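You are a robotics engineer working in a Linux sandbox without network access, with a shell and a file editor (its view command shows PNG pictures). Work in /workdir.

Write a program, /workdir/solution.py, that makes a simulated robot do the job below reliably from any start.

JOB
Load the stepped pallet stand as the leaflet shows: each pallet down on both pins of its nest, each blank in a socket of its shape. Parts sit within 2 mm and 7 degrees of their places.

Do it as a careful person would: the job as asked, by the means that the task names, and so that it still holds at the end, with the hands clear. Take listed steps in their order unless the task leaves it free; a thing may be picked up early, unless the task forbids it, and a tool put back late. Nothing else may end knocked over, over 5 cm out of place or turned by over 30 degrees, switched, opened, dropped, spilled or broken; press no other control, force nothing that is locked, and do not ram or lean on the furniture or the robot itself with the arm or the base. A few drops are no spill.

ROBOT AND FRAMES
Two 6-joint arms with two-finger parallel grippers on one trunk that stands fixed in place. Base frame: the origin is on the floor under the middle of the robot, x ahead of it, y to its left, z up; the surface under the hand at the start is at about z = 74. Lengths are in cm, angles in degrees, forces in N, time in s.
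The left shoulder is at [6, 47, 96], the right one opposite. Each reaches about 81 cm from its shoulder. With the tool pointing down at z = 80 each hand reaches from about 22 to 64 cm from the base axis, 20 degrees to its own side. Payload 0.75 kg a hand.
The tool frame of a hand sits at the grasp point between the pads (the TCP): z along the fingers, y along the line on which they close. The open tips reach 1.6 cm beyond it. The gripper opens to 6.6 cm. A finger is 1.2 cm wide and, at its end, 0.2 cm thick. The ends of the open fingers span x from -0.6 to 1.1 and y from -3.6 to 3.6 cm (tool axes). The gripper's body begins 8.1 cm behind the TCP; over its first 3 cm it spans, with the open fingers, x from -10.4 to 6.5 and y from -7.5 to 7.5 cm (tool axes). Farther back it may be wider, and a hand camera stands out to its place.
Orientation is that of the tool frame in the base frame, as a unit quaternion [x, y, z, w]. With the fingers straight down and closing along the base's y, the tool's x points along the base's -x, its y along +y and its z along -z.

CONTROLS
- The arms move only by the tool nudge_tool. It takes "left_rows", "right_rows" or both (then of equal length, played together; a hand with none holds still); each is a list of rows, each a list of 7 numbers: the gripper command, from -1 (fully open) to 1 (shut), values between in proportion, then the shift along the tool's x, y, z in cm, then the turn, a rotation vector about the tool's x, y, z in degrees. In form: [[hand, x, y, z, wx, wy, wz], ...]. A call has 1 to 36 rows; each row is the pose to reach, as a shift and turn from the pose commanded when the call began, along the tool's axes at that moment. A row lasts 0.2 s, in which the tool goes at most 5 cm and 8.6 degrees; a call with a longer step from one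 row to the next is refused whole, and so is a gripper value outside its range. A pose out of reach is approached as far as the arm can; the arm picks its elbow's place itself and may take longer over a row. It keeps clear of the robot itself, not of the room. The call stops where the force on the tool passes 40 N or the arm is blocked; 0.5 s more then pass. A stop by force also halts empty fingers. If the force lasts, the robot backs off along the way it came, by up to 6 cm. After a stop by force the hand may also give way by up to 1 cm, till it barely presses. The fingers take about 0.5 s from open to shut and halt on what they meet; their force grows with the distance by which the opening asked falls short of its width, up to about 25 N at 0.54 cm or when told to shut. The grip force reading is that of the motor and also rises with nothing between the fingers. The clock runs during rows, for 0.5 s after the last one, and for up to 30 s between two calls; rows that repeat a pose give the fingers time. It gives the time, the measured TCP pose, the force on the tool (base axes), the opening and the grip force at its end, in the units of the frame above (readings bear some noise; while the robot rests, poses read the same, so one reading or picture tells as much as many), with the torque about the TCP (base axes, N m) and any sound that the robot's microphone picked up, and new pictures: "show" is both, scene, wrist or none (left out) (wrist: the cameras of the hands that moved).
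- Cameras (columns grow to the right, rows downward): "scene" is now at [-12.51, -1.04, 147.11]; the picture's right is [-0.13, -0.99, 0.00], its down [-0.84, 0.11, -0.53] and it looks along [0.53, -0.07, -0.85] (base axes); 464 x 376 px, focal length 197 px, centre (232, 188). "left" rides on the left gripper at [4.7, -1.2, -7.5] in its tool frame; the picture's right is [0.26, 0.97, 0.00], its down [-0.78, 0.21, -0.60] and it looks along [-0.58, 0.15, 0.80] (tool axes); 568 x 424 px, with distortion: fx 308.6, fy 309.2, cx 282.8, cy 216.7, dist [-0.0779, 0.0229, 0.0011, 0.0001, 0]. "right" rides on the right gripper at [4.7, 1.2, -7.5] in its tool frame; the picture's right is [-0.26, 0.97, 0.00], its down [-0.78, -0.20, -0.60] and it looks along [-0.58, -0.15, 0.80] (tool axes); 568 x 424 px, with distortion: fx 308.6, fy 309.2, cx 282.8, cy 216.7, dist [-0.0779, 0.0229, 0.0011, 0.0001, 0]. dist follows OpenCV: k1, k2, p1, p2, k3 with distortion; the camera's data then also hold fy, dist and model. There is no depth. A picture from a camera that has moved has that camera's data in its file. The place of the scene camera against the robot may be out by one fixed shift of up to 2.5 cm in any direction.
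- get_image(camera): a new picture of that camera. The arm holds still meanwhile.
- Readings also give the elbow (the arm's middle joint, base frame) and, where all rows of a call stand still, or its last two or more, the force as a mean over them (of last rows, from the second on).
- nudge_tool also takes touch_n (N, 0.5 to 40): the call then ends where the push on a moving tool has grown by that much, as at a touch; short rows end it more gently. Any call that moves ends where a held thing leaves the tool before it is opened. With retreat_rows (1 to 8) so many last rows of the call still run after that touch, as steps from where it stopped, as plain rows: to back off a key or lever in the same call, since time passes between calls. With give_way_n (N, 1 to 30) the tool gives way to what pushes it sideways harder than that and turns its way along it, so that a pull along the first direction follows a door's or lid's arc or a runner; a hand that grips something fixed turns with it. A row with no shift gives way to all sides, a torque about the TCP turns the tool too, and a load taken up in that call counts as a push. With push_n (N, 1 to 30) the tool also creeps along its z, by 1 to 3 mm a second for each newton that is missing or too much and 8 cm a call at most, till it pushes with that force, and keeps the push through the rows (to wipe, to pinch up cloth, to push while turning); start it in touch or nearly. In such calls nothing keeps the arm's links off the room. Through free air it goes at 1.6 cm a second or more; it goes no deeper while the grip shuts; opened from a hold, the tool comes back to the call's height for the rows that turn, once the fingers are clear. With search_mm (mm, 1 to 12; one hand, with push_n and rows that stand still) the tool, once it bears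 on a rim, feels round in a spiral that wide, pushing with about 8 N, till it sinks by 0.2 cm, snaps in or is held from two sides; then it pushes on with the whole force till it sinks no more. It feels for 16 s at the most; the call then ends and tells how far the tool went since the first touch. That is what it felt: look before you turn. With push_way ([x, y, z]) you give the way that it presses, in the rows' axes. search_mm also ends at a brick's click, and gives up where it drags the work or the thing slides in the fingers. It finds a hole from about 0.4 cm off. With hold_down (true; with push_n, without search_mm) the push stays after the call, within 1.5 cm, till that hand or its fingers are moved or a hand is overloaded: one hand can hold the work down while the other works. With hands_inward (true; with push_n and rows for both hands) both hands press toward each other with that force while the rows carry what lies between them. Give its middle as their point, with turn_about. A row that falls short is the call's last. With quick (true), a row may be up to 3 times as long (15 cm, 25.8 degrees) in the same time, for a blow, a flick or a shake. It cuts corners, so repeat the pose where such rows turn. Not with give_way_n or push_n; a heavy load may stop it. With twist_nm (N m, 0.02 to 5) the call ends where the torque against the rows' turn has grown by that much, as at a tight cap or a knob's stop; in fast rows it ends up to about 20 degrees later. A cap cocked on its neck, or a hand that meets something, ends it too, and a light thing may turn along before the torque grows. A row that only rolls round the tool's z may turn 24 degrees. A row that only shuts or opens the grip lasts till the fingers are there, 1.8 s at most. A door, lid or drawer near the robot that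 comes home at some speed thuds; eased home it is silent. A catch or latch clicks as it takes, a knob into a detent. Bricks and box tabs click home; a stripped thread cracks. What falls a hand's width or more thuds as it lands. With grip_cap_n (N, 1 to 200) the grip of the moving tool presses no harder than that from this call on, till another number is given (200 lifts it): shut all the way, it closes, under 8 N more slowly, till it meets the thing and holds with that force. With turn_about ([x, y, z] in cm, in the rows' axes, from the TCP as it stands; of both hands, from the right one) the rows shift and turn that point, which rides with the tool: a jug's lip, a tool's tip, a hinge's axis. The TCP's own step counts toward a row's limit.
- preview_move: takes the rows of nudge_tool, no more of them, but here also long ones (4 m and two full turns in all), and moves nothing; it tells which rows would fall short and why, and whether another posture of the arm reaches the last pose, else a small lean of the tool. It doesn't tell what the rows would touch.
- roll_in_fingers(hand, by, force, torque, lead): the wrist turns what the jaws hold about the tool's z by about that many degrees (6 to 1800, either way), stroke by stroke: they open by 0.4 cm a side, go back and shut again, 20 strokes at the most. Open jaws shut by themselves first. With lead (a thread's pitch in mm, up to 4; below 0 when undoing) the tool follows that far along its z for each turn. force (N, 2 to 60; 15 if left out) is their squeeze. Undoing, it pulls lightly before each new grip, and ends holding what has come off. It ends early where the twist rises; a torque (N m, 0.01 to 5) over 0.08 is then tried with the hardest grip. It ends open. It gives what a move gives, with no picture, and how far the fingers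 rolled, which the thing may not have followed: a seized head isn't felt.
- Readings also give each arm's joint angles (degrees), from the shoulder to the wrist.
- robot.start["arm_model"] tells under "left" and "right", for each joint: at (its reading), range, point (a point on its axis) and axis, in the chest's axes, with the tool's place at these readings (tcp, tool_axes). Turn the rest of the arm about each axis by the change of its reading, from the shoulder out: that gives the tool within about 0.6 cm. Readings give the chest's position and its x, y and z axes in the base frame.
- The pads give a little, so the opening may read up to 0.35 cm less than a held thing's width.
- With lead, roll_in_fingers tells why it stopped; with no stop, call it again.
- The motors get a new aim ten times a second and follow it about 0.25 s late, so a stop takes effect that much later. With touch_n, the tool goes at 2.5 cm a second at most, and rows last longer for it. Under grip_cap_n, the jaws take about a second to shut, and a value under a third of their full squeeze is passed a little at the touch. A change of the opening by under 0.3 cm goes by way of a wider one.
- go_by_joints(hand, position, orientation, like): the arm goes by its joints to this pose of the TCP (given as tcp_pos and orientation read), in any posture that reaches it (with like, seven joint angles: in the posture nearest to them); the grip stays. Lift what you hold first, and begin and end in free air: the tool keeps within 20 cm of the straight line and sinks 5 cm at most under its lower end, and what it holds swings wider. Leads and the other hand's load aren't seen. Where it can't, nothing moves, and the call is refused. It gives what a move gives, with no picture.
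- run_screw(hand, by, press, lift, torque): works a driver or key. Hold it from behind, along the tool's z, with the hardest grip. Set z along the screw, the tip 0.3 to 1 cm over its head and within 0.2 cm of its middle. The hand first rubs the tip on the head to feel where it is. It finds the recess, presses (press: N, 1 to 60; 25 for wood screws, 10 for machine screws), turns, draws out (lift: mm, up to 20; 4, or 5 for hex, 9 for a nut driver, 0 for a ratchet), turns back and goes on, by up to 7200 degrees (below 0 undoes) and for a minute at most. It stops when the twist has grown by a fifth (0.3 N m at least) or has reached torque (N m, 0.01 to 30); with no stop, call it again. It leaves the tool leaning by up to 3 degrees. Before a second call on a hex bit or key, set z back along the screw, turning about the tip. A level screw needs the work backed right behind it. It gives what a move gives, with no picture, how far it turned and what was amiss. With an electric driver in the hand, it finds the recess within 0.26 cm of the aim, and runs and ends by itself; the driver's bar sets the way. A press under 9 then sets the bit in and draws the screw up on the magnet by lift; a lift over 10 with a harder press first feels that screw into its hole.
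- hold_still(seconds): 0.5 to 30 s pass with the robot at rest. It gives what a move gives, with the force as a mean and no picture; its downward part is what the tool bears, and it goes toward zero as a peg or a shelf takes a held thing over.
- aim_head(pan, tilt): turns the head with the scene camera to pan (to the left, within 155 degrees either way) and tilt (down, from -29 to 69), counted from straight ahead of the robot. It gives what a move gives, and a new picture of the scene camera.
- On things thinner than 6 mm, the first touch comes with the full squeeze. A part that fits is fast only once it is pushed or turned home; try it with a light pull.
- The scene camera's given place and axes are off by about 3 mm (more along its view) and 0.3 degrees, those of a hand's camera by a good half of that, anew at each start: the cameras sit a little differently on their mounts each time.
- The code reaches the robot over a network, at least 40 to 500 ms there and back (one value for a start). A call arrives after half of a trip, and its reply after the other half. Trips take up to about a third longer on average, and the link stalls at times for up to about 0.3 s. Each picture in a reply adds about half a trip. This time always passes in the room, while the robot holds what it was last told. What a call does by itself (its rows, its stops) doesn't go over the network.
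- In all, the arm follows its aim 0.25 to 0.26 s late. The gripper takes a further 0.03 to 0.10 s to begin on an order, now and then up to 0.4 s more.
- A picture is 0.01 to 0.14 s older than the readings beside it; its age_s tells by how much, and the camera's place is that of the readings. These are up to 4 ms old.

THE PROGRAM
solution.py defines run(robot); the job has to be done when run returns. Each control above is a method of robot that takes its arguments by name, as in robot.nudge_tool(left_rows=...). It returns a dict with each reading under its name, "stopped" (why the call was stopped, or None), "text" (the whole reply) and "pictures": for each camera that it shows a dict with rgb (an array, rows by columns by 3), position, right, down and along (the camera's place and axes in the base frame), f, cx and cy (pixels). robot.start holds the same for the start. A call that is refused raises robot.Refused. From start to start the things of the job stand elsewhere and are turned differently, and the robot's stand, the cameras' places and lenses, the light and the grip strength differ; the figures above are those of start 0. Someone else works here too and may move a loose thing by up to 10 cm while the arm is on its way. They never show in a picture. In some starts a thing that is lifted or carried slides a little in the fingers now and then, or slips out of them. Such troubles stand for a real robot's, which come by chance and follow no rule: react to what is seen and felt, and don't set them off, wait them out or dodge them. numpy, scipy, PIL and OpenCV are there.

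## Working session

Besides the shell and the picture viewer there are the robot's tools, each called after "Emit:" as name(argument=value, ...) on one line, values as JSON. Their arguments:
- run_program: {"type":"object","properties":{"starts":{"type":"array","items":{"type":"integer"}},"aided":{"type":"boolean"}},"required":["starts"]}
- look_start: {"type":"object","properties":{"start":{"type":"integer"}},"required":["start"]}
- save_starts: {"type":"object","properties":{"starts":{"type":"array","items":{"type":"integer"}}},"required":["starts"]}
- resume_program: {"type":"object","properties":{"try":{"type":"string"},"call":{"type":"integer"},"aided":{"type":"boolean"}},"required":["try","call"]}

Start 0 reads:
time: 0.0
left_tcp_pos: [34.82, 5.37, 99.77]
left_orientation: [0.003, 1.0, 0.007, -0.004]
left_wrist_force: [-0.6, 0.8, -0.3]
left_moment: [0.01, 0.0, 0.0]
left_gripper_width: 6.61
left_finger_force: 0.1
left_joint angles: [55.3, 32.2, 0.0, 54.9, 0.0, 93.9, 55.0]
left_elbow: [17.95, 29.64, 118.07]
right_tcp_pos: [32.35, -26.51, 111.06]
right_orientation: [0.0, 1.0, -0.004, -0.004]
right_wrist_force: [0.5, 0.1, 0.6]
right_moment: [0.01, -0.02, 0.01]
right_gripper_width: 6.59
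right_finger_force: 0.1
right_joint angles: [37.9, -3.7, 0.0, 84.7, -0.1, 99.8, 37.8]
right_elbow: [9.03, -44.72, 126.49]
chest position: [0.0, 0.0, 96.02]
chest axes: [[1.0, -0.0002, 0.0], [0.0002, 1.0, 0.0], [0.0, 0.0, 1.0]]
head pan, tilt: [-7.2, 57.7]
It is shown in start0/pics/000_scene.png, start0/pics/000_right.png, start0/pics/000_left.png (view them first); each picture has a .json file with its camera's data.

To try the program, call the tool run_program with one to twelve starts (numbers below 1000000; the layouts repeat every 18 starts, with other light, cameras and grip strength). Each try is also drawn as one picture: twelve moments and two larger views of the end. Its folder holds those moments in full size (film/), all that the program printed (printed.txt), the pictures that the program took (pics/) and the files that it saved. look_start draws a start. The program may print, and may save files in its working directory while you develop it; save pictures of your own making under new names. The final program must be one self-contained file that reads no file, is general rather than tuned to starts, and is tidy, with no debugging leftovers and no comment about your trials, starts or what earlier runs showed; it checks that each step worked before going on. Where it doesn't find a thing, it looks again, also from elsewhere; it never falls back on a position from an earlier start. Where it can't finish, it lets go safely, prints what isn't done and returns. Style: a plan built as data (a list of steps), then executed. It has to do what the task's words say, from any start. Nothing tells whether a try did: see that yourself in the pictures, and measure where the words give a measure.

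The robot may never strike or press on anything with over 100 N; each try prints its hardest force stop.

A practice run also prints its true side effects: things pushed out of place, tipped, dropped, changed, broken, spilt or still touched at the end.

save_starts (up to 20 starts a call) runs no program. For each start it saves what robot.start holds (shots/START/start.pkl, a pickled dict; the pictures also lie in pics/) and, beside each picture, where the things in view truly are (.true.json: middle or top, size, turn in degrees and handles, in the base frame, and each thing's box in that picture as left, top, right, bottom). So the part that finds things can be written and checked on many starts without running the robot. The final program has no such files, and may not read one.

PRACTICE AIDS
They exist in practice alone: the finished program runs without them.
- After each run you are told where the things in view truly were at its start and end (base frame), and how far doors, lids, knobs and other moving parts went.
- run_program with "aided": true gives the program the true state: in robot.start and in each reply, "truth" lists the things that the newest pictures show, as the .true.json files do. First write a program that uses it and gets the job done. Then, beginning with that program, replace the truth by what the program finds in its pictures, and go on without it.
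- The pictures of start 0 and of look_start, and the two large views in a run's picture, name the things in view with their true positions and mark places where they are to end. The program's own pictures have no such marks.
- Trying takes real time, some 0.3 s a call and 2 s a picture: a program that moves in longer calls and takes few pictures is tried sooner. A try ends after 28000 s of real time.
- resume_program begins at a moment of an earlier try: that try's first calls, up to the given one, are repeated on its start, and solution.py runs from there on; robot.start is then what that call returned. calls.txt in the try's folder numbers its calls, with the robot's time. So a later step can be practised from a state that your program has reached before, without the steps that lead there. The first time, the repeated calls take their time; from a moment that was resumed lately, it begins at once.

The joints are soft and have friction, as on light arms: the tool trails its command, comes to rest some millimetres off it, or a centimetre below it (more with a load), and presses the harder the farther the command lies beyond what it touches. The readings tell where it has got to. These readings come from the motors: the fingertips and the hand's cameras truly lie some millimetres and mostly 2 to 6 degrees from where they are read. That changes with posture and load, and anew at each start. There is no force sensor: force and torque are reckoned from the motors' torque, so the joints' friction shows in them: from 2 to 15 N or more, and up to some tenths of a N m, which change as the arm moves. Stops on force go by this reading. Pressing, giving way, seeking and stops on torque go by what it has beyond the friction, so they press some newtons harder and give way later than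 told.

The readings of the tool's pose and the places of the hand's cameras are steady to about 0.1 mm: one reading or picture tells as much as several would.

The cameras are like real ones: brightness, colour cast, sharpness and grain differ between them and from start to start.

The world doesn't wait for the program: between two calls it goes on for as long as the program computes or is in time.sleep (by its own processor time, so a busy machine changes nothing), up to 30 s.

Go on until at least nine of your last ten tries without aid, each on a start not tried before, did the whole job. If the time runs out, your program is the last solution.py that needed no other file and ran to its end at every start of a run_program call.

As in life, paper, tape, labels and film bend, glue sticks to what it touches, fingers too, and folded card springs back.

```bash
cd /workdir; ls -laR . | head -60; cat start0/pics/*.json; nproc; free -g
```

```text
.:
total 16
drwxr-xr-x  4 agent agent 4096 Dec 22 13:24 .
drwxr-xr-x 22 root  root  4096 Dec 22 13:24 ..
drwxr-xr-x  2 agent agent 4096 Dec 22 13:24 pics
drwxr-xr-x  3 agent agent 4096 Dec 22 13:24 start0

./pics:
total 8
drwxr-xr-x 2 agent agent 4096 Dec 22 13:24 .
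drwxr-xr-x 4 agent agent 4096 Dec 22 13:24 ..

./start0:
total 12
drwxr-xr-x 3 agent agent 4096 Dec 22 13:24 .
drwxr-xr-x 4 agent agent 4096 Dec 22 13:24 ..
drwxr-xr-x 2 agent agent 4096 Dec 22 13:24 pics

./start0/pics:
total 908
drwxr-xr-x 2 agent agent   4096 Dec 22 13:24 .
drwxr-xr-x 3 agent agent   4096 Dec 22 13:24 ..
-rw-r--r-- 1 agent agent    273 Jan  1  1970 000_left.json
-rw-r--r-- 1 agent agent 301492 Jan  1  1970 000_left.png
-rw-r--r-- 1 agent agent    277 Jan  1  1970 000_right.json
-rw-r--r-- 1 agent agent 346207 Jan  1  1970 000_right.png
-rw-r--r-- 1 agent agent    196 Jan  1  1970 000_scene.json
-rw-r--r-- 1 agent agent 256805 Jan  1  1970 000_scene.png
{"position": [30.15, 4.03, 107.39], "right": [-0.2514, 0.9678, 0.0155], "down": [0.7817, 0.1936, 0.5929], "along": [0.5708, 0.1612, -0.8051], "f": 308.6, "cx": 282.8, "cy": 216.7, "fy": 309.2, "dist": [-0.0779, 0.0229, 0.0011, 0.0001, 0], "model": "radial", "age_s": 0.066}{"position": [27.74, -25.22, 118.63], "right": [0.2553, 0.9668, -0.0112], "down": [0.7803, -0.1991, 0.5928], "along": [0.5708, -0.1601, -0.8053], "f": 308.6, "cx": 282.8, "cy": 216.7, "fy": 309.2, "dist": [-0.0779, 0.0229, 0.0011, 0.0001, 0], "model": "radial", "age_s": 0.073}{"position": [-12.51, -1.04, 147.11], "right": [-0.1253, -0.9921, 0.0], "down": [-0.8388, 0.106, -0.534], "along": [0.5298, -0.0669, -0.8455], "f": 196.9, "cx": 232.0, "cy": 188.0, "age_s": 0.083}2
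               total        used        free      shared  buff/cache   available
Mem:               3           0           3           0           0           3
Swap:              0           0           0
```

View /workdir/start0/pics/000_scene.png

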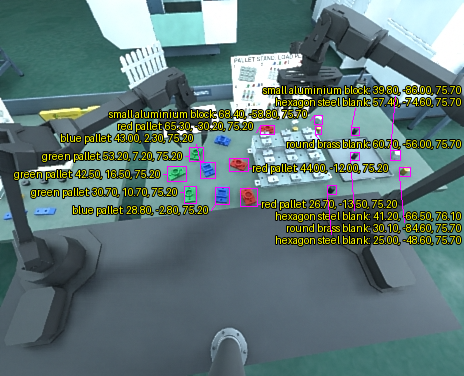

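View /workdir/start0/pics/000_right.png

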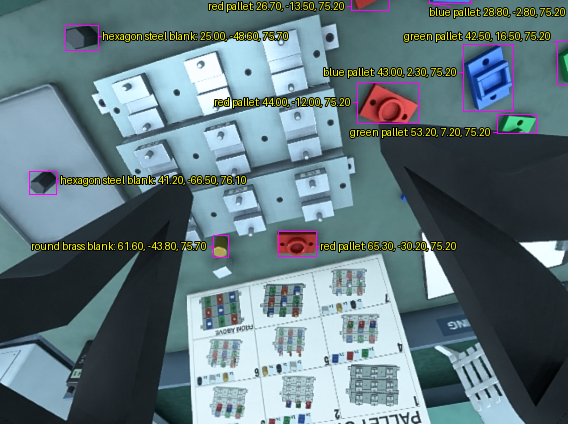

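View /workdir/start0/pics/000_left.png

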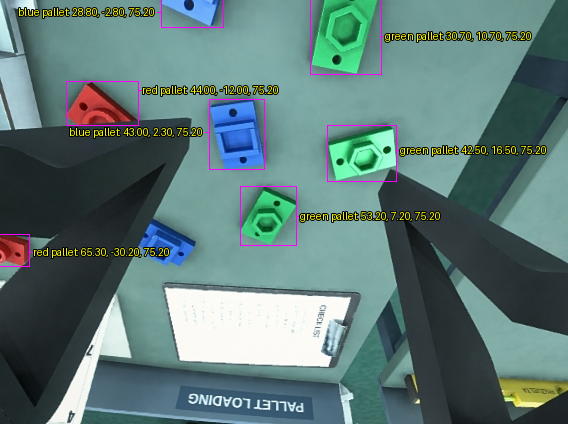

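Emit:
save_starts(starts=[0,1,2,3,4,5,6,7,8,9,10,11,12,13,14,15,16,17])

```text
shots/0: start.pkl, pics/000_scene.true.json, pics/000_right.true.json, pics/000_left.true.json
shots/1: start.pkl, pics/000_scene.true.json, pics/000_right.true.json, pics/000_left.true.json
shots/2: start.pkl, pics/000_scene.true.json, pics/000_right.true.json, pics/000_left.true.json
shots/3: start.pkl, pics/000_scene.true.json, pics/000_right.true.json, pics/000_left.true.json
shots/4: start.pkl, pics/000_scene.true.json, pics/000_right.true.json, pics/000_left.true.json
shots/5: start.pkl, pics/000_scene.true.json, pics/000_right.true.json, pics/000_left.true.json
shots/6: start.pkl, pics/000_scene.true.json, pics/000_right.true.json, pics/000_left.true.json
shots/7: start.pkl, pics/000_scene.true.json, pics/000_right.true.json, pics/000_left.true.json
shots/8: start.pkl, pics/000_scene.true.json, pics/000_right.true.json, pics/000_left.true.json
shots/9: start.pkl, pics/000_scene.true.json, pics/000_right.true.json, pics/000_left.true.json
shots/10: start.pkl, pics/000_scene.true.json, pics/000_right.true.json, pics/000_left.true.json
shots/11: start.pkl, pics/000_scene.true.json, pics/000_right.true.json, pics/000_left.true.json
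shots/12: start.pkl, pics/000_scene.true.json, pics/000_right.true.json, pics/000_left.true.json
shots/13: start.pkl, pics/000_scene.true.json, pics/000_right.true.json, pics/000_left.true.json
shots/14: start.pkl, pics/000_scene.true.json, pics/000_right.true.json, pics/000_left.true.json
shots/15: start.pkl, pics/000_scene.true.json, pics/000_right.true.json, pics/000_left.true.json
shots/16: start.pkl, pics/000_scene.true.json, pics/000_right.true.json, pics/000_left.true.json
shots/17: start.pkl, pics/000_scene.true.json, pics/000_right.true.json, pics/000_left.true.json
```

```bash
cd /workdir; ls -R shots | head -40; cat shots/0/pics/*scene.true.json; python3 -c "import cv2,scipy,numpy,sys;print(cv2.__version__,scipy.__version__,numpy.__version__,sys.version)"; pip list 2>/dev/null
```

```text
shots:
0
1
10
11
12
13
14
15
16
17
2
3
4
5
6
7
8
9

shots/0:
pics
start.pkl

shots/0/pics:
000_left.json
000_left.png
000_left.true.json
000_right.json
000_right.png
000_right.true.json
000_scene.json
000_scene.png
000_scene.true.json

shots/1:
pics
start.pkl

shots/1/pics:
{"time_s": 0.0, "things": [{"name": "blue pallet", "centre": [28.8, -2.8, 75.2], "size": [4.6, 7.2, 2.4], "yaw": -103.0, "tilt": 0, "foot_top_z": [74.0, 76.4], "box": [215, 187, 229, 204]}, {"name": "small aluminium block", "centre": [68.4, -58.8, 75.7], "size": [3.0, 2.2, 3.4], "yaw": 47.0, "tilt": 0, "foot_top_z": [74.0, 77.4], "box": [314, 115, 322, 124]}, {"name": "red pallet", "centre": [26.7, -13.5, 75.2], "size": [4.6, 7.2, 2.4], "yaw": -78.0, "tilt": 0, "foot_top_z": [74.0, 76.4], "box": [240, 188, 257, 206]}, {"name": "round brass blank", "centre": [60.7, -56.0, 75.7], "size": [2.5, 2.5, 3.4], "yaw": 29.0, "tilt": 0, "foot_top_z": [74.0, 77.4], "box": [315, 126, 321, 134]}, {"name": "green pallet",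 "centre": [30.7, 10.7, 75.2], "size": [4.6, 7.2, 2.4], "yaw": -89.0, "tilt": 0, "foot_top_z": [74.0, 76.4], "box": [184, 186, 196, 203]}, {"name": "hexagon steel blank", "centre": [57.4, -74.6, 75.7], "size": [2.2, 2.5, 3.4], "yaw": 29.0, "tilt": 0, "foot_top_z": [74.0, 77.4], "box": [351, 127, 359, 135]}, {"name": "green pallet", "centre": [42.5, 16.5, 75.2], "size": [4.6, 7.2, 2.4], "yaw": -153.0, "tilt": 0, "foot_top_z": [74.0, 76.4], "box": [167, 166, 186, 181]}, {"name": "hexagon steel blank", "centre": [41.2, -66.5, 76.1], "size": [2.2, 2.5, 3.4], "yaw": -78.0, "tilt": 0, "foot_top_z": [74.4, 77.8], "box": [350, 152, 359, 160]}, {"name": "blue pallet", "centre": [43.0, 2.3, 75.2], "size": [4.6, 7.2, 2.4], "yaw": -72.0, "tilt": 0, "foot_top_z": [74.0, 76.4], "box": [200, 162, 215, 178]}, {"name": "small aluminium block", "centre": [39.8, -86.0, 75.7], "size": [3.0, 2.2, 3.4], "yaw": 153.0, "tilt": 0, "foot_top_z": [74.0, 77.4], "box": [390, 150, 400, 160]}, {"name": "red pallet", "centre": [44.0, -12.0, 75.2], "size": [4.6, 7.2, 2.4], "yaw": 144.0, "tilt": 0, "foot_top_z": [74.0, 76.4], "box": [229, 158, 248, 171]}, {"name": "round brass blank", "centre": [61.6, -43.8, 75.7], "size": [2.5, 2.5, 3.4], "yaw": 109.0, "tilt": 0, "foot_top_z": [74.0, 77.4]}, {"name": "red pallet", "centre": [65.3, -30.2, 75.2], "size": [4.6, 7.2, 2.4], "yaw": -15.0, "tilt": 0, "foot_top_z": [74.0, 76.4], "box": [260, 125, 274, 134]}, {"name": "round brass blank", "centre": [30.1, -84.6, 75.7], "size": [2.5, 2.5, 3.4], "yaw": 149.0, "tilt": 0, "foot_top_z": [74.0, 77.4], "box": [399, 167, 410, 176]}, {"name": "green pallet", "centre": [53.2, 7.2, 75.2], "size": [4.6, 7.2, 2.4], "yaw": -107.0, "tilt": 0, "foot_top_z": [74.0, 76.4], "box": [189, 147, 203, 161]}, {"name": "hexagon steel blank",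 "centre": [25.0, -48.6, 75.7], "size": [2.2, 2.5, 3.4], "yaw": 175.0, "tilt": 0, "foot_top_z": [74.0, 77.4], "box": [327, 185, 336, 194]}]}4.12.0 1.16.1 2.3.5 3.13.15 (main, Aug  5 2026, 12:25:43) [GCC 15.3.0]
```

```bash
cd /workdir; cat > t1.py <<'E'
import pickle,cv2,numpy as np,json
s=pickle.load(open('shots/0/start.pkl','rb'))
for k,v in s.items():
    if k=='pictures':
        for c,p in v.items(): print(c,{a:(b if a!='rgb' else b.shape) for a,b in p.items()})
    else: print(k,v)
for g in range(3):
    ims=[]
    for i in range(6*g,6*g+6):
        s=pickle.load(open(f'shots/{i}/start.pkl','rb'))
        im=s['pictures']['scene']['rgb'][:,:,::-1].copy()
        im=cv2.resize(im[20:270],None,fx=2,fy=2,interpolation=cv2.INTER_CUBIC)
        cv2.putText(im,str(i),(10,30),0,1,(0,0,255),2)
        ims.append(im)
    cv2.imwrite(f'pics/m{g}.png',np.vstack([np.hstack(ims[j:j+2]) for j in (0,2,4)]))
E
python3 t1.py
```

```text
stopped None
text time: 0.0
left_tcp_pos: [34.82, 5.37, 99.77]
left_orientation: [0.003, 1.0, 0.007, -0.004]
left_wrist_force: [-0.6, 0.8, -0.3]
left_moment: [0.01, 0.0, 0.0]
left_gripper_width: 6.61
left_finger_force: 0.1
left_joint angles: [55.3, 32.2, 0.0, 54.9, 0.0, 93.9, 55.0]
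left_elbow: [17.95, 29.64, 118.07]
right_tcp_pos: [32.35, -26.51, 111.06]
right_orientation: [0.0, 1.0, -0.004, -0.004]
right_wrist_force: [0.5, 0.1, 0.6]
right_moment: [0.01, -0.02, 0.01]
right_gripper_width: 6.59
right_finger_force: 0.1
right_joint angles: [37.9, -3.7, 0.0, 84.7, -0.1, 99.8, 37.8]
right_elbow: [9.03, -44.72, 126.49]
chest position: [0.0, 0.0, 96.02]
chest axes: [[1.0, -0.0002, 0.0], [0.0002, 1.0, 0.0], [0.0, 0.0, 1.0]]
head pan, tilt: [-7.2, 57.7]
time 0.0
left_tcp_pos [34.82, 5.37, 99.77]
left_orientation [0.003, 1.0, 0.007, -0.004]
left_wrist_force [-0.6, 0.8, -0.3]
left_moment [0.01, 0.0, 0.0]
left_gripper_width 6.61
left_finger_force 0.1
left_joint angles [55.3, 32.2, 0.0, 54.9, 0.0, 93.9, 55.0]
left_elbow [17.95, 29.64, 118.07]
right_tcp_pos [32.35, -26.51, 111.06]
right_orientation [0.0, 1.0, -0.004, -0.004]
right_wrist_force [0.5, 0.1, 0.6]
right_moment [0.01, -0.02, 0.01]
right_gripper_width 6.59
right_finger_force 0.1
right_joint angles [37.9, -3.7, 0.0, 84.7, -0.1, 99.8, 37.8]
right_elbow [9.03, -44.72, 126.49]
chest position [0.0, 0.0, 96.02]
chest axes [[1.0, -0.0002, 0.0], [0.0002, 1.0, 0.0], [0.0, 0.0, 1.0]]
head pan, tilt [-7.2, 57.7]
scene {'position': array([-12.51,  -1.04, 147.11]), 'right': array([-0.1253, -0.9921,  0.    ]), 'down': array([-0.8388,  0.106 , -0.534 ]), 'along': array([ 0.5298, -0.0669, -0.8455]), 'f': 196.9, 'cx': 232.0, 'cy': 188.0, 'age_s': 0.083, 'rgb': (376, 464, 3)}
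right {'position': array([ 27.74, -25.22, 118.63]), 'right': array([ 0.2553,  0.9668, -0.0112]), 'down': array([ 0.7803, -0.1991,  0.5928]), 'along': array([ 0.5708, -0.1601, -0.8053]), 'f': 308.6, 'cx': 282.8, 'cy': 216.7, 'fy': 309.2, 'dist': array([-0.0779,  0.0229,  0.0011,  0.0001,  0.    ]), 'model': 'radial', 'age_s': 0.073, 'rgb': (424, 568, 3)}
left {'position': array([ 30.15,   4.03, 107.39]), 'right': array([-0.2514,  0.9678,  0.0155]), 'down': array([0.7817, 0.1936, 0.5929]), 'along': array([ 0.5708,  0.1612, -0.8051]), 'f': 308.6, 'cx': 282.8, 'cy': 216.7, 'fy': 309.2, 'dist': array([-0.0779,  0.0229,  0.0011,  0.0001,  0.    ]), 'model': 'radial', 'age_s': 0.066, 'rgb': (424, 568, 3)}
arm_model {'left': {'at': [55.32, 32.15, 0.0, 54.93, -0.03, 93.91, 55.0], 'range': [[-175.0, 175.0], [-104.0, 70.0], [0.0, 0.0], [2.0, 178.0], [-175.0, 175.0], [-105.0, 126.0], [-175.0, 175.0]], 'point': [[6.0, 47.0, -4.8], [6.0, 47.0, 0.0], [6.0, 47.0, 0.0], [17.95, 29.73, 22.23], [29.32, 13.3, 23.25], [35.0, 5.09, 23.75], [34.9, 5.24, 13.28]], 'axis': [[0.0, 0.0, -1.0], [0.8223, 0.569, 0.0], [0.0, 0.0, 0.0], [0.8223, 0.569, 0.0], [-0.5683, 0.8213, -0.0508], [0.8223, 0.569, 0.0005], [0.0094, -0.0146, 0.9998]], 'slides': [False, False, False, False, False, False, False], 'tcp': [34.82, 5.38, 3.78], 'tool_axes': [[-1.0, 0.0046, 0.0087], [0.0047, 0.9999, 0.0145], [-0.0086, 0.0146, -0.9999]]}, 'right': {'at': [37.94, -3.72, 0.0, 84.66, -0.11, 99.76, 37.83], 'range': [[-175.0, 175.0], [-104.0, 70.0], [0.0, 0.0], [2.0, 178.0], [-175.0, 175.0], [-105.0, 126.0], [-175.0, 175.0]], 'point': [[6.0, -47.0, -4.81], [6.0, -47.0, 0.0], [6.0, -47.0, 0.0], [9.15, -44.54, 30.32], [24.73, -32.4, 33.47], [32.51, -26.33, 35.05], [32.43, -26.42, 24.57]], 'axis': [[0.0, 0.0, 1.0], [-0.6148, 0.7887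, 0.0], [0.0, 0.0, 0.0], [-0.6148, 0.7887, 0.0], [0.7788, 0.6072, 0.1575], [-0.6146, 0.7888, -0.0018], [-0.0085, -0.0089, -0.9999]], 'slides': [False, False, False, False, False, False, False], 'tcp': [32.35, -26.51, 15.07], 'tool_axes': [[-1.0, -0.0009, 0.0077], [-0.0009, 1.0, -0.0089], [-0.0077, -0.0089, -0.9999]]}}
```

View /workdir/pics/m0.png

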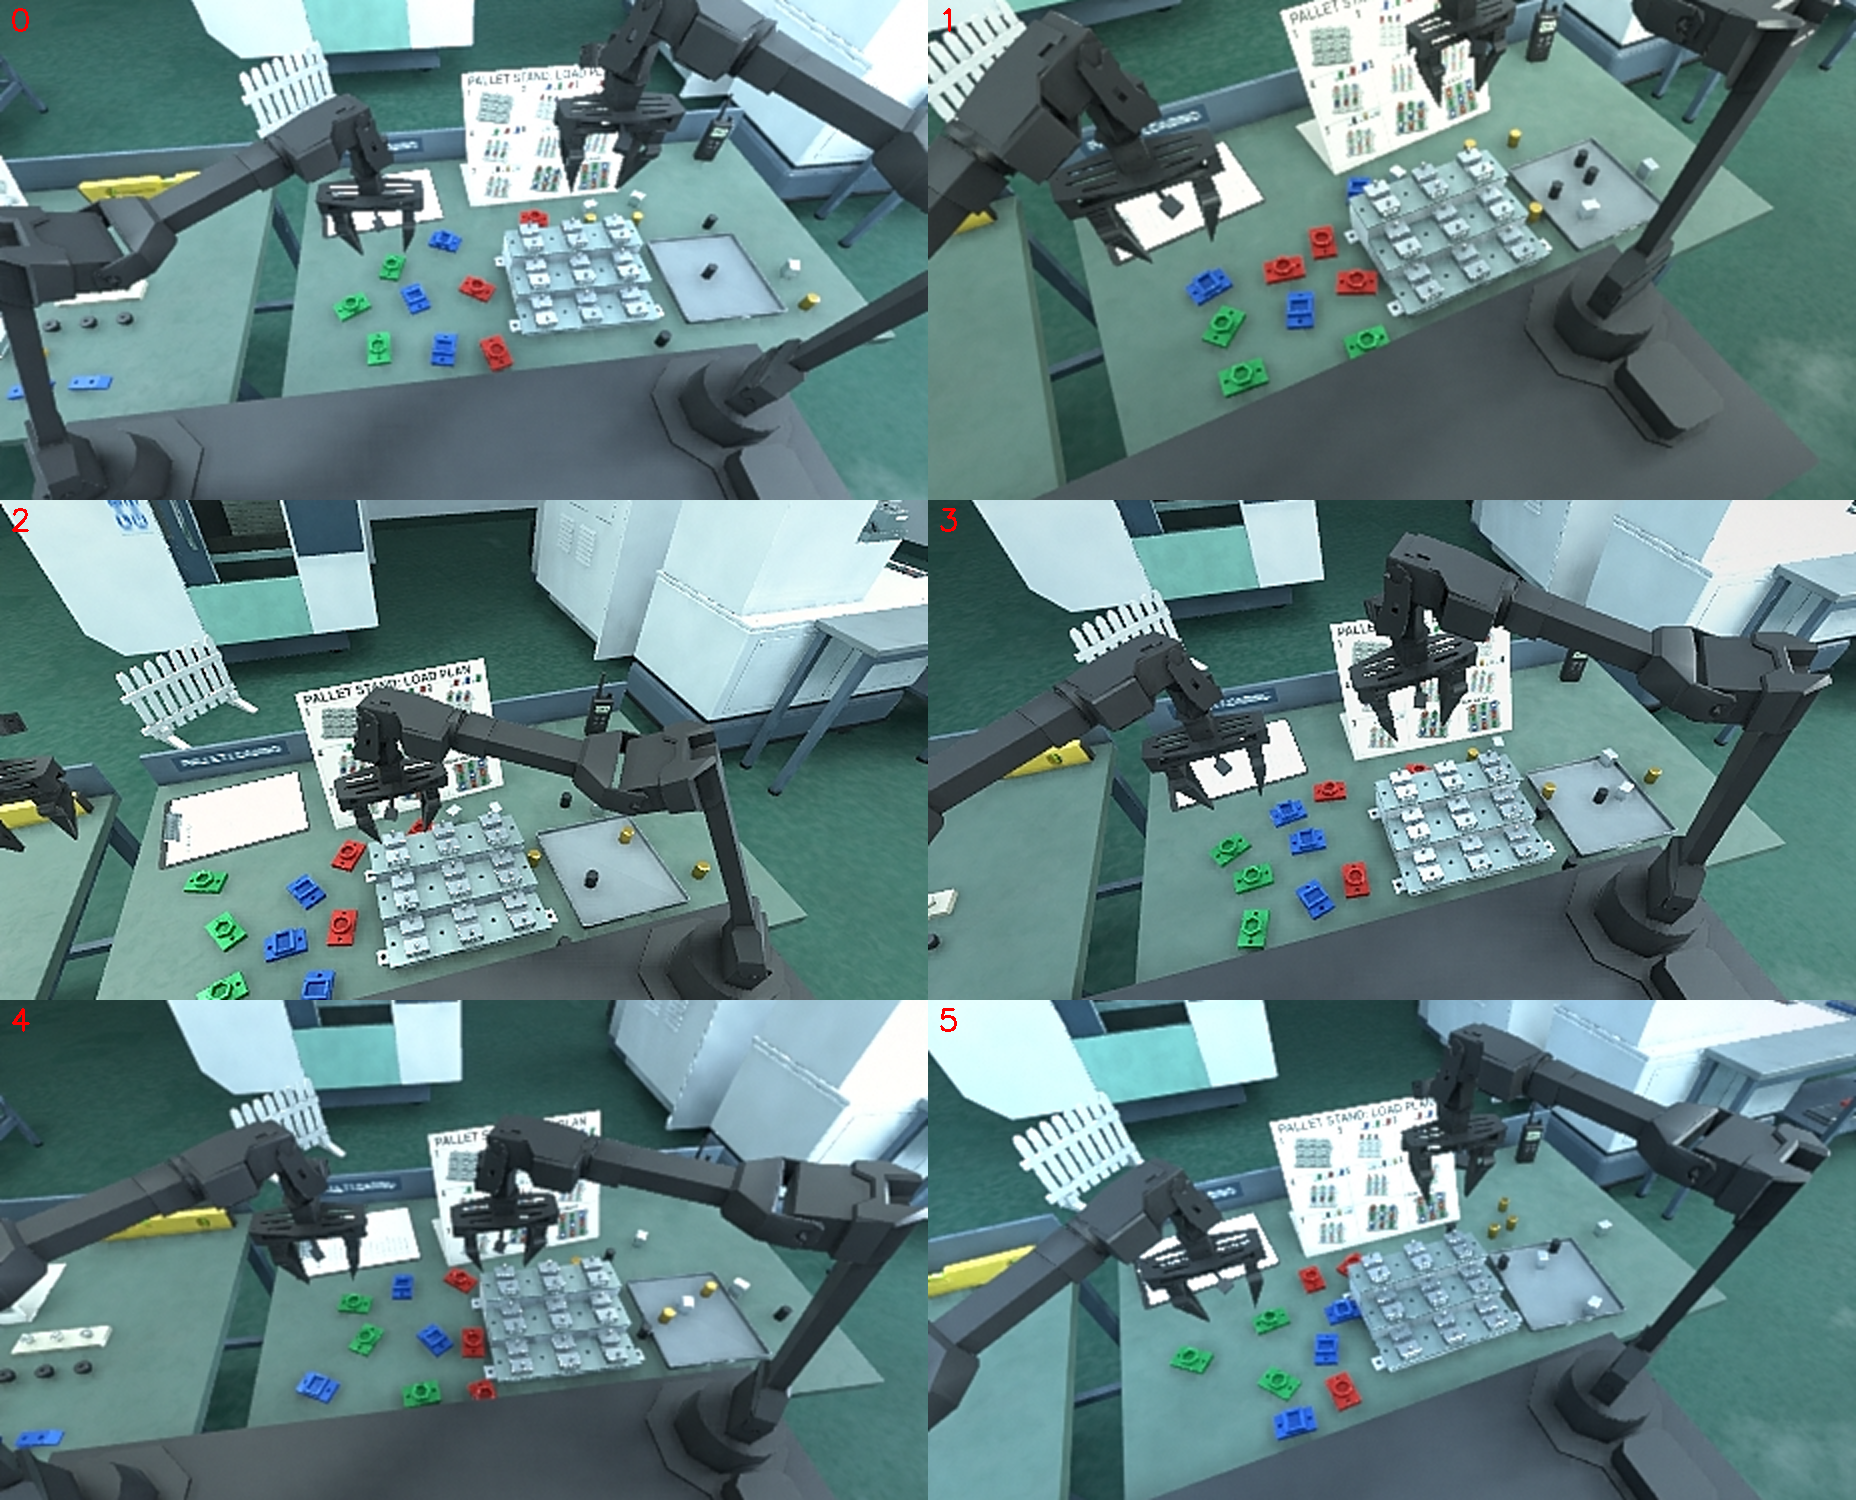

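View /workdir/pics/m1.png

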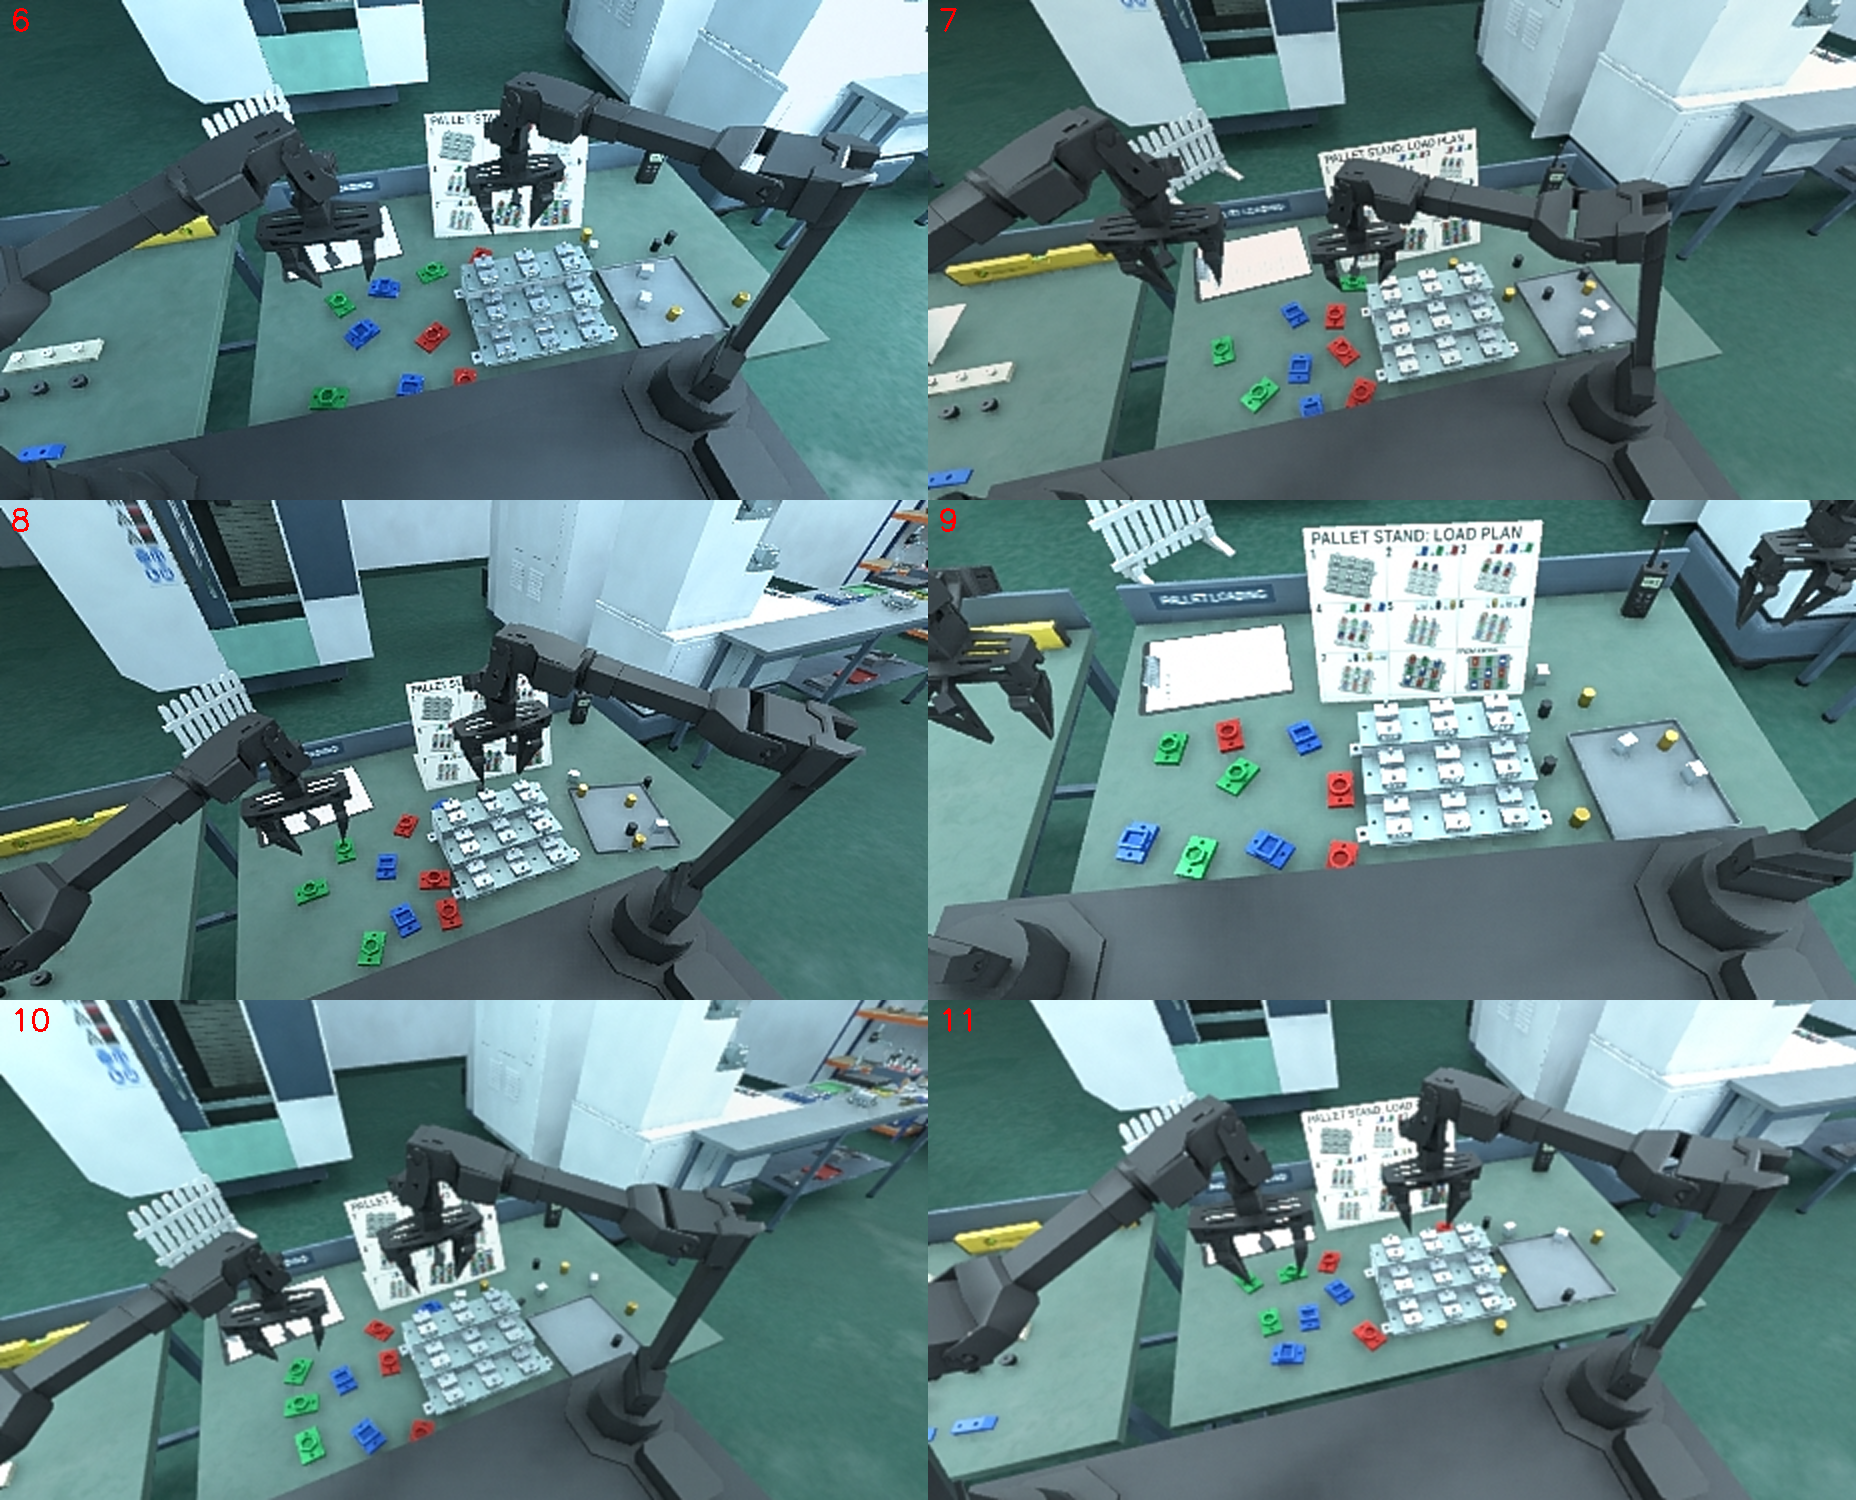

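View /workdir/pics/m2.png

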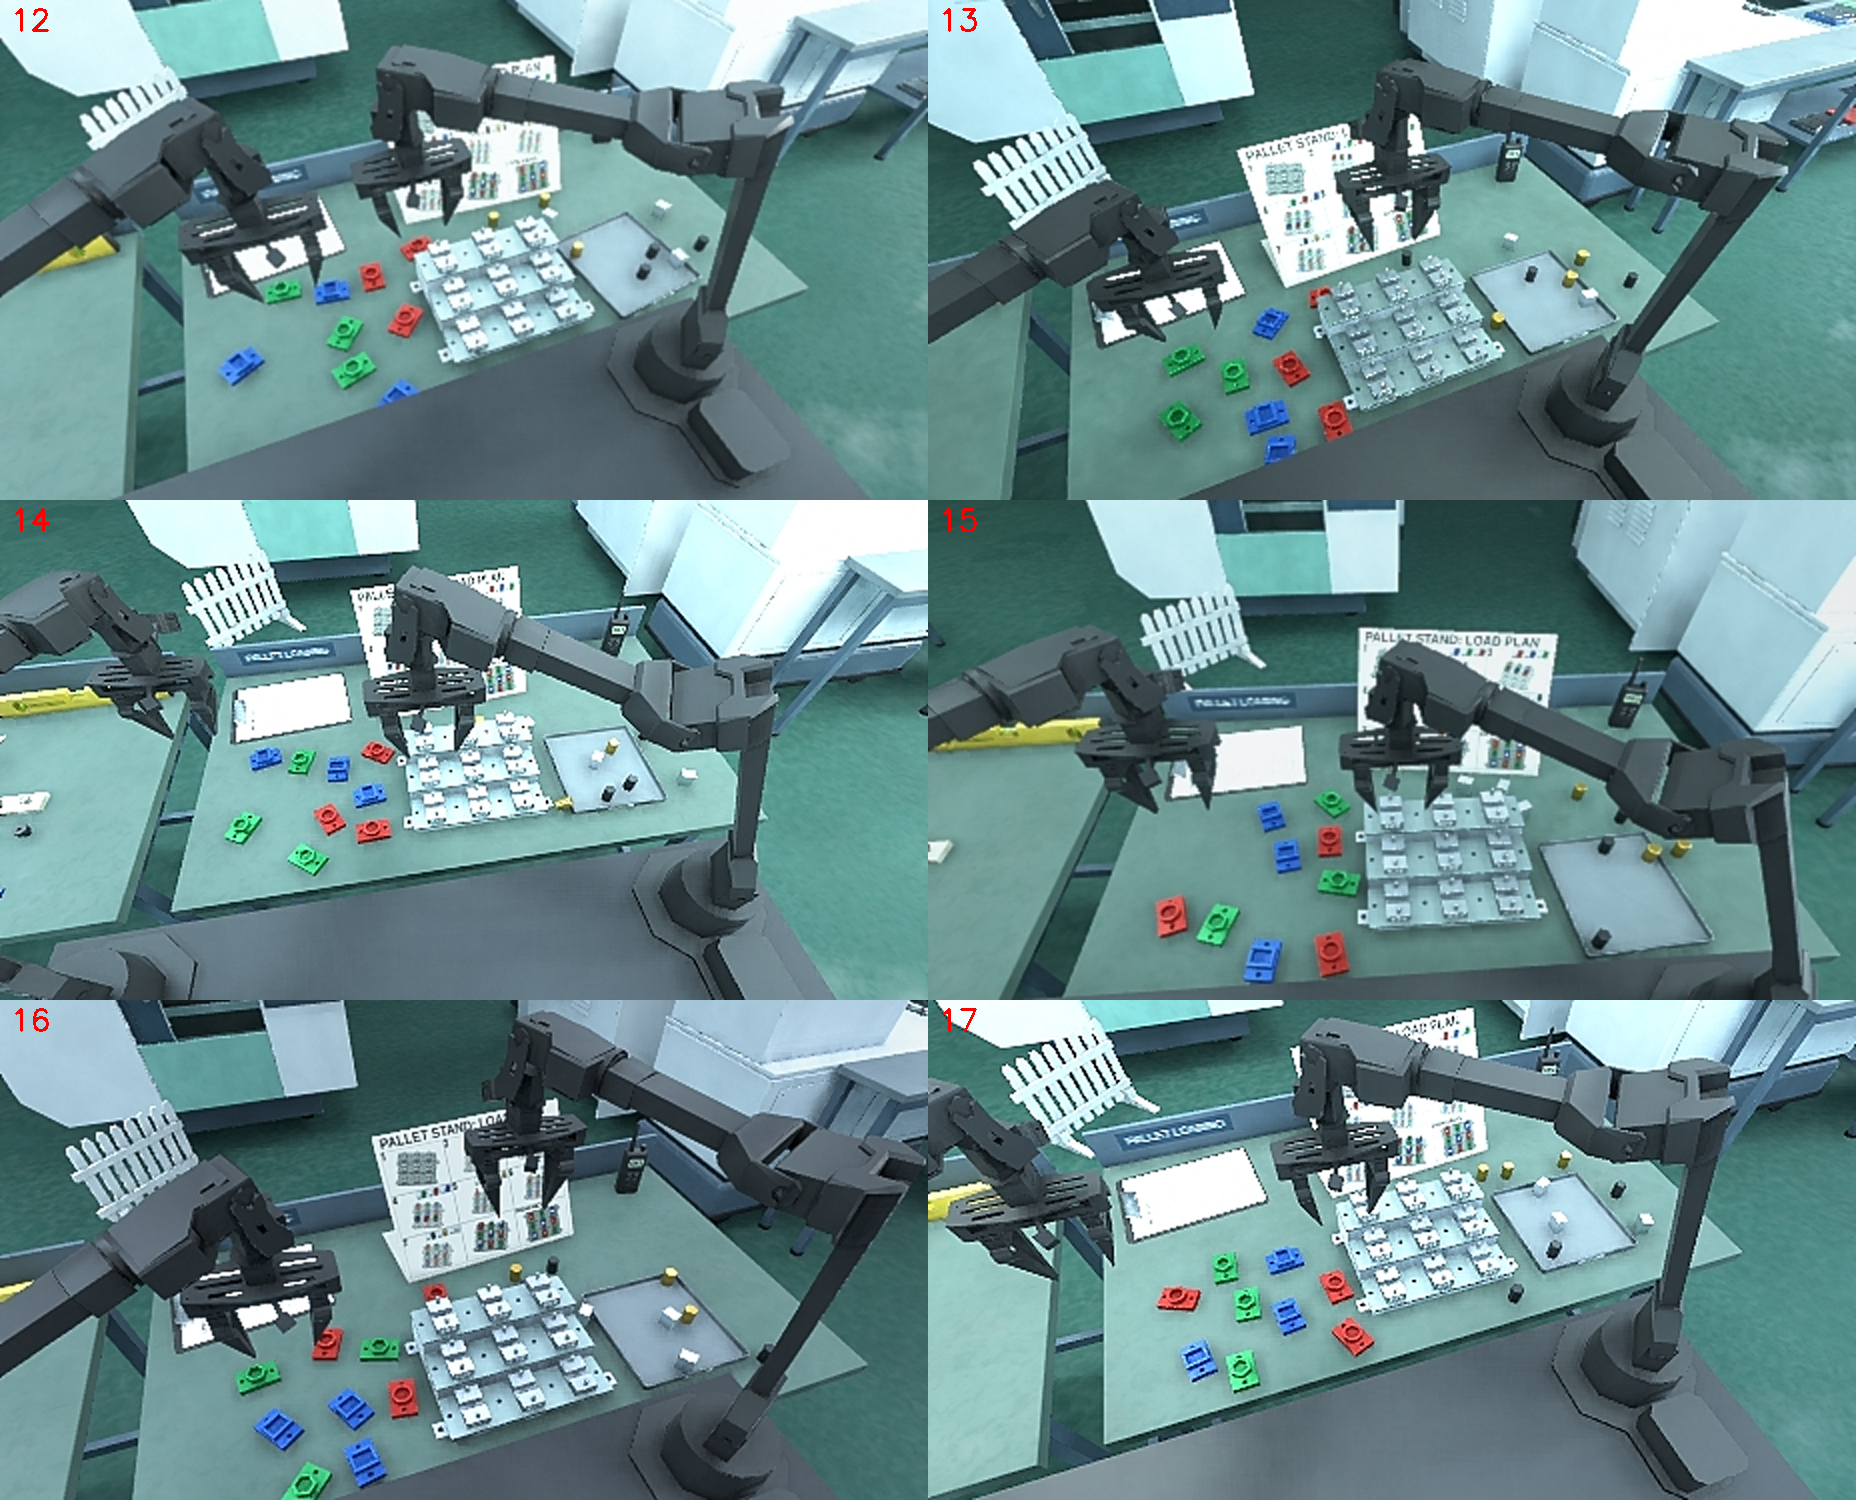

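```bash
cd /workdir; cat > t2.py <<'E'
import pickle,cv2,numpy as np,json,glob
for i in range(18):
    th={}
    for f in glob.glob(f'shots/{i}/pics/*.true.json'):
        for t in json.load(open(f))['things']:
            th[(t['name'],tuple(t.get('centre',t.get('top',[]))))]=t
    s=pickle.load(open(f'shots/{i}/start.pkl','rb'))
    P=np.array([k[1] for k in th if 'pallet' in k[0]]);B=np.array([k[1] for k in th if 'blank' in k[0] or 'block' in k[0]])
    sh=np.array(s['arm_model']['right']['point'][1])
    r=lambda P:np.hypot(P[:,0]-sh[0],P[:,1]-sh[1])
    p=s['pictures']['right']
    print(i,len(P),len(B),'chest',s['chest position'],'sh',sh,'z',P[:,2].min(),'rP %.0f %.0f'%(r(P).min(),r(P).max()),'rB %.0f %.0f'%(r(B).min(),r(B).max()),'xmin',P[:,0].min(),B[:,0].min(),p['f'],p['rgb'].shape,p['dist'][:2],s['right_tcp_pos'],s['left_tcp_pos'])
    for k,t in th.items():
        if t.get('tilt',0)>1 or not any(w in k[0] for w in('pallet','blank','block')): print('    ',t)
E
python3 t2.py
```

```text
0 8 8 chest [0.0, 0.0, 96.02] sh [  6. -47.   0.] z 75.2 rP 39 73 rB 19 64 xmin 26.7 25.0 308.6 (424, 568, 3) [-0.0779  0.0229] [32.35, -26.51, 111.06] [34.82, 5.37, 99.77]
1 8 8 chest [0.01, -0.01, 95.98] sh [  6. -47.   0.] z 75.2 rP 36 66 rB 31 54 xmin 23.6 34.5 308.6 (424, 568, 3) [-0.0779  0.0229] [41.19, -40.45, 103.76] [28.67, 2.9, 106.02]
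2 9 7 chest [0.0, -0.0, 95.98] sh [  6. -47.   0.] z 75.2 rP 61 94 rB 27 59 xmin 24.5 29.3 308.6 (424, 568, 3) [-0.0779  0.0229] [34.75, -5.93, 99.77] [42.57, 41.65, 104.05]
3 8 8 chest [0.02, 0.02, 96.0] sh [  6. -47.   0.] z 75.2 rP 48 76 rB 16 53 xmin 26.6 22.3 308.6 (424, 568, 3) [-0.0779  0.0229] [30.85, -17.07, 110.23] [33.98, 9.49, 102.42]
4 8 8 chest [-0.0, -0.0, 95.99] sh [  6. -47.   0.] z 75.2 rP 39 76 rB 27 51 xmin 22.2 32.9 308.6 (424, 568, 3) [-0.0779  0.0229] [31.83, -15.12, 102.45] [33.02, 12.41, 102.81]
5 8 8 chest [-0.0, 0.01, 95.99] sh [  6. -47.   0.] z 75.2 rP 44 76 rB 43 65 xmin 26.2 45.0 308.6 (424, 568, 3) [-0.0779  0.0229] [39.25, -33.71, 106.97] [35.05, 3.56, 99.73]
6 9 7 chest [0.0, -0.0, 96.02] sh [  6. -47.   0.] z 75.2 rP 41 76 rB 27 55 xmin 21.8 28.7 308.6 (424, 568, 3) [-0.0779  0.0229] [36.16, -20.87, 103.91] [27.67, 8.35, 106.5]
7 8 8 chest [-0.01, 0.01, 96.0] sh [  6. -47.   0.] z 75.2 rP 47 83 rB 24 52 xmin 22.4 26.6 308.6 (424, 568, 3) [-0.0779  0.0229] [34.28, -7.92, 99.75] [30.69, 17.72, 109.47]
8 8 8 chest [0.01, -0.01, 96.01] sh [  6. -47.   0.] z 75.2 rP 39 73 rB 31 57 xmin 26.9 28.9 308.6 (424, 568, 3) [-0.0779  0.0229] [31.98, -26.86, 109.34] [34.89, 4.84, 102.51]
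9 9 7 chest [0.0, 0.0, 96.01] sh [  6. -47.   0.] z 75.2 rP 55 95 rB 23 48 xmin 22.8 26.4 308.6 (424, 568, 3) [-0.0779  0.0229] [40.64, -57.78, 103.27] [28.69, 38.84, 105.23]
10 9 7 chest [0.02, 0.01, 95.99] sh [  6. -47.   0.] z 75.2 rP 40 74 rB 27 56 xmin 21.8 25.4 308.6 (424, 568, 3) [-0.0779  0.0229] [29.72, -19.13, 110.56] [34.65, 6.37, 99.75]
     {'name': 'hexagon steel blank', 'centre': [49.1, -50.1, 75.1], 'size': [2.2, 2.5, 3.4], 'yaw': 23.0, 'tilt': 90, 'foot_top_z': [73.4, 76.7]}
11 9 6 chest [-0.0, 0.0, 96.0] sh [  6. -47.   0.] z 75.2 rP 49 85 rB 26 58 xmin 36.1 30.5 308.6 (424, 568, 3) [-0.0779  0.0229] [36.04, -21.06, 105.69] [28.42, 4.91, 107.61]
12 8 8 chest [0.01, 0.02, 96.02] sh [  6. -47.   0.] z 75.2 rP 47 79 rB 29 55 xmin 21.9 31.1 308.6 (424, 568, 3) [-0.0779  0.0229] [32.61, -13.33, 105.07] [28.04, 6.8, 105.34]
13 9 7 chest [-0.01, -0.01, 96.0] sh [  6. -47.   0.] z 75.2 rP 42 75 rB 27 54 xmin 22.7 30.8 308.6 (424, 568, 3) [-0.0779  0.0229] [33.64, -24.8, 106.23] [34.54, 7.01, 99.71]
14 9 7 chest [-0.02, -0.0, 96.0] sh [  6. -47.   0.] z 75.2 rP 64 100 rB 31 65 xmin 32.1 36.0 308.6 (424, 568, 3) [-0.0779  0.0229] [28.45, -4.87, 106.7] [41.58, 32.32, 104.12]
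     {'name': 'round brass blank', 'centre': [36.0, -34.4, 75.9], 'size': [2.5, 2.5, 3.4], 'yaw': -8.0, 'tilt': 55, 'foot_top_z': [73.7, 78.1]}
15 8 8 chest [-0.01, -0.01, 95.99] sh [  6. -47.   0.] z 75.2 rP 57 88 rB 20 64 xmin 25.6 24.8 308.6 (424, 568, 3) [-0.0779  0.0229] [34.83, -5.39, 101.98] [34.19, 24.01, 104.88]
16 8 8 chest [-0.0, -0.01, 96.0] sh [  6. -47.   0.] z 75.2 rP 48 75 rB 24 53 xmin 24.9 22.6 308.6 (424, 568, 3) [-0.0779  0.0229] [39.52, -30.06, 108.68] [28.53, 3.96, 105.08]
17 8 8 chest [0.0, -0.02, 96.0] sh [  6. -47.   0.] z 75.2 rP 45 81 rB 24 63 xmin 30.9 29.9 308.6 (424, 568, 3) [-0.0779  0.0229] [33.35, -11.35, 103.8] [35.07, 22.69, 103.78]
```

Emit:
look_start(start=9)

```text
time: 0.0
left_tcp_pos: [28.69, 38.84, 105.23]
left_orientation: [0.001, 1.0, 0.004, -0.005]
left_wrist_force: [0.5, -0.1, -0.4]
left_moment: [0.0, 0.05, -0.04]
left_gripper_width: 6.6
left_finger_force: 0.1
left_joint angles: [19.9, -21.9, 0.0, 113.5, -0.1, 89.1, 19.8]
left_elbow: [0.83, 48.99, 126.07]
right_tcp_pos: [40.64, -57.78, 103.27]
right_orientation: [0.002, 1.0, 0.004, -0.014]
right_wrist_force: [0.2, -0.3, 0.8]
right_moment: [0.01, -0.01, 0.01]
right_gripper_width: 6.59
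right_finger_force: 0.0
right_joint angles: [-17.2, 1.9, 0.0, 93.0, 0.0, 86.8, -17.1]
right_elbow: [12.37, -48.96, 125.77]
chest position: [0.0, 0.0, 96.01]
chest axes: [[1.0, -0.0002, 0.0], [0.0002, 1.0, 0.0], [0.0, 0.0, 1.0]]
head pan, tilt: [-5.8, 61.0]
pictures: runs/002_start9/pics/000_scene.png, runs/002_start9/pics/000_right.png, runs/002_start9/pics/000_left.png
```

View /workdir/runs/002_start9/pics/000_scene.png

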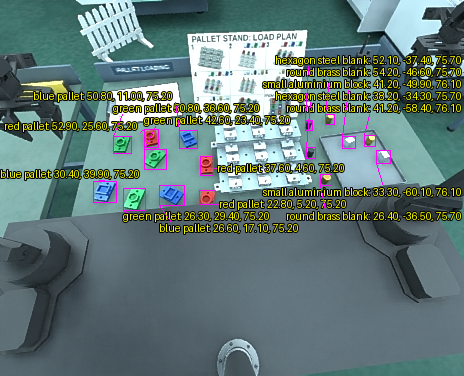

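```bash
cd /workdir; cat > t3.py <<'E'
import pickle,cv2,numpy as np
ims=[]
for i in (0,10,14,16):
    s=pickle.load(open(f'shots/{i}/start.pkl','rb'))
    im=s['pictures']['right']['rgb'][::-1,::-1,::-1].copy()
    im=cv2.resize(im,None,fx=1.7,fy=1.7,interpolation=cv2.INTER_CUBIC)
    ims.append(im)
cv2.imwrite('pics/a.png',np.vstack([np.hstack(ims[:2]),np.hstack(ims[2:])]))
E
python3 t3.py
```

```text
(no output)
```

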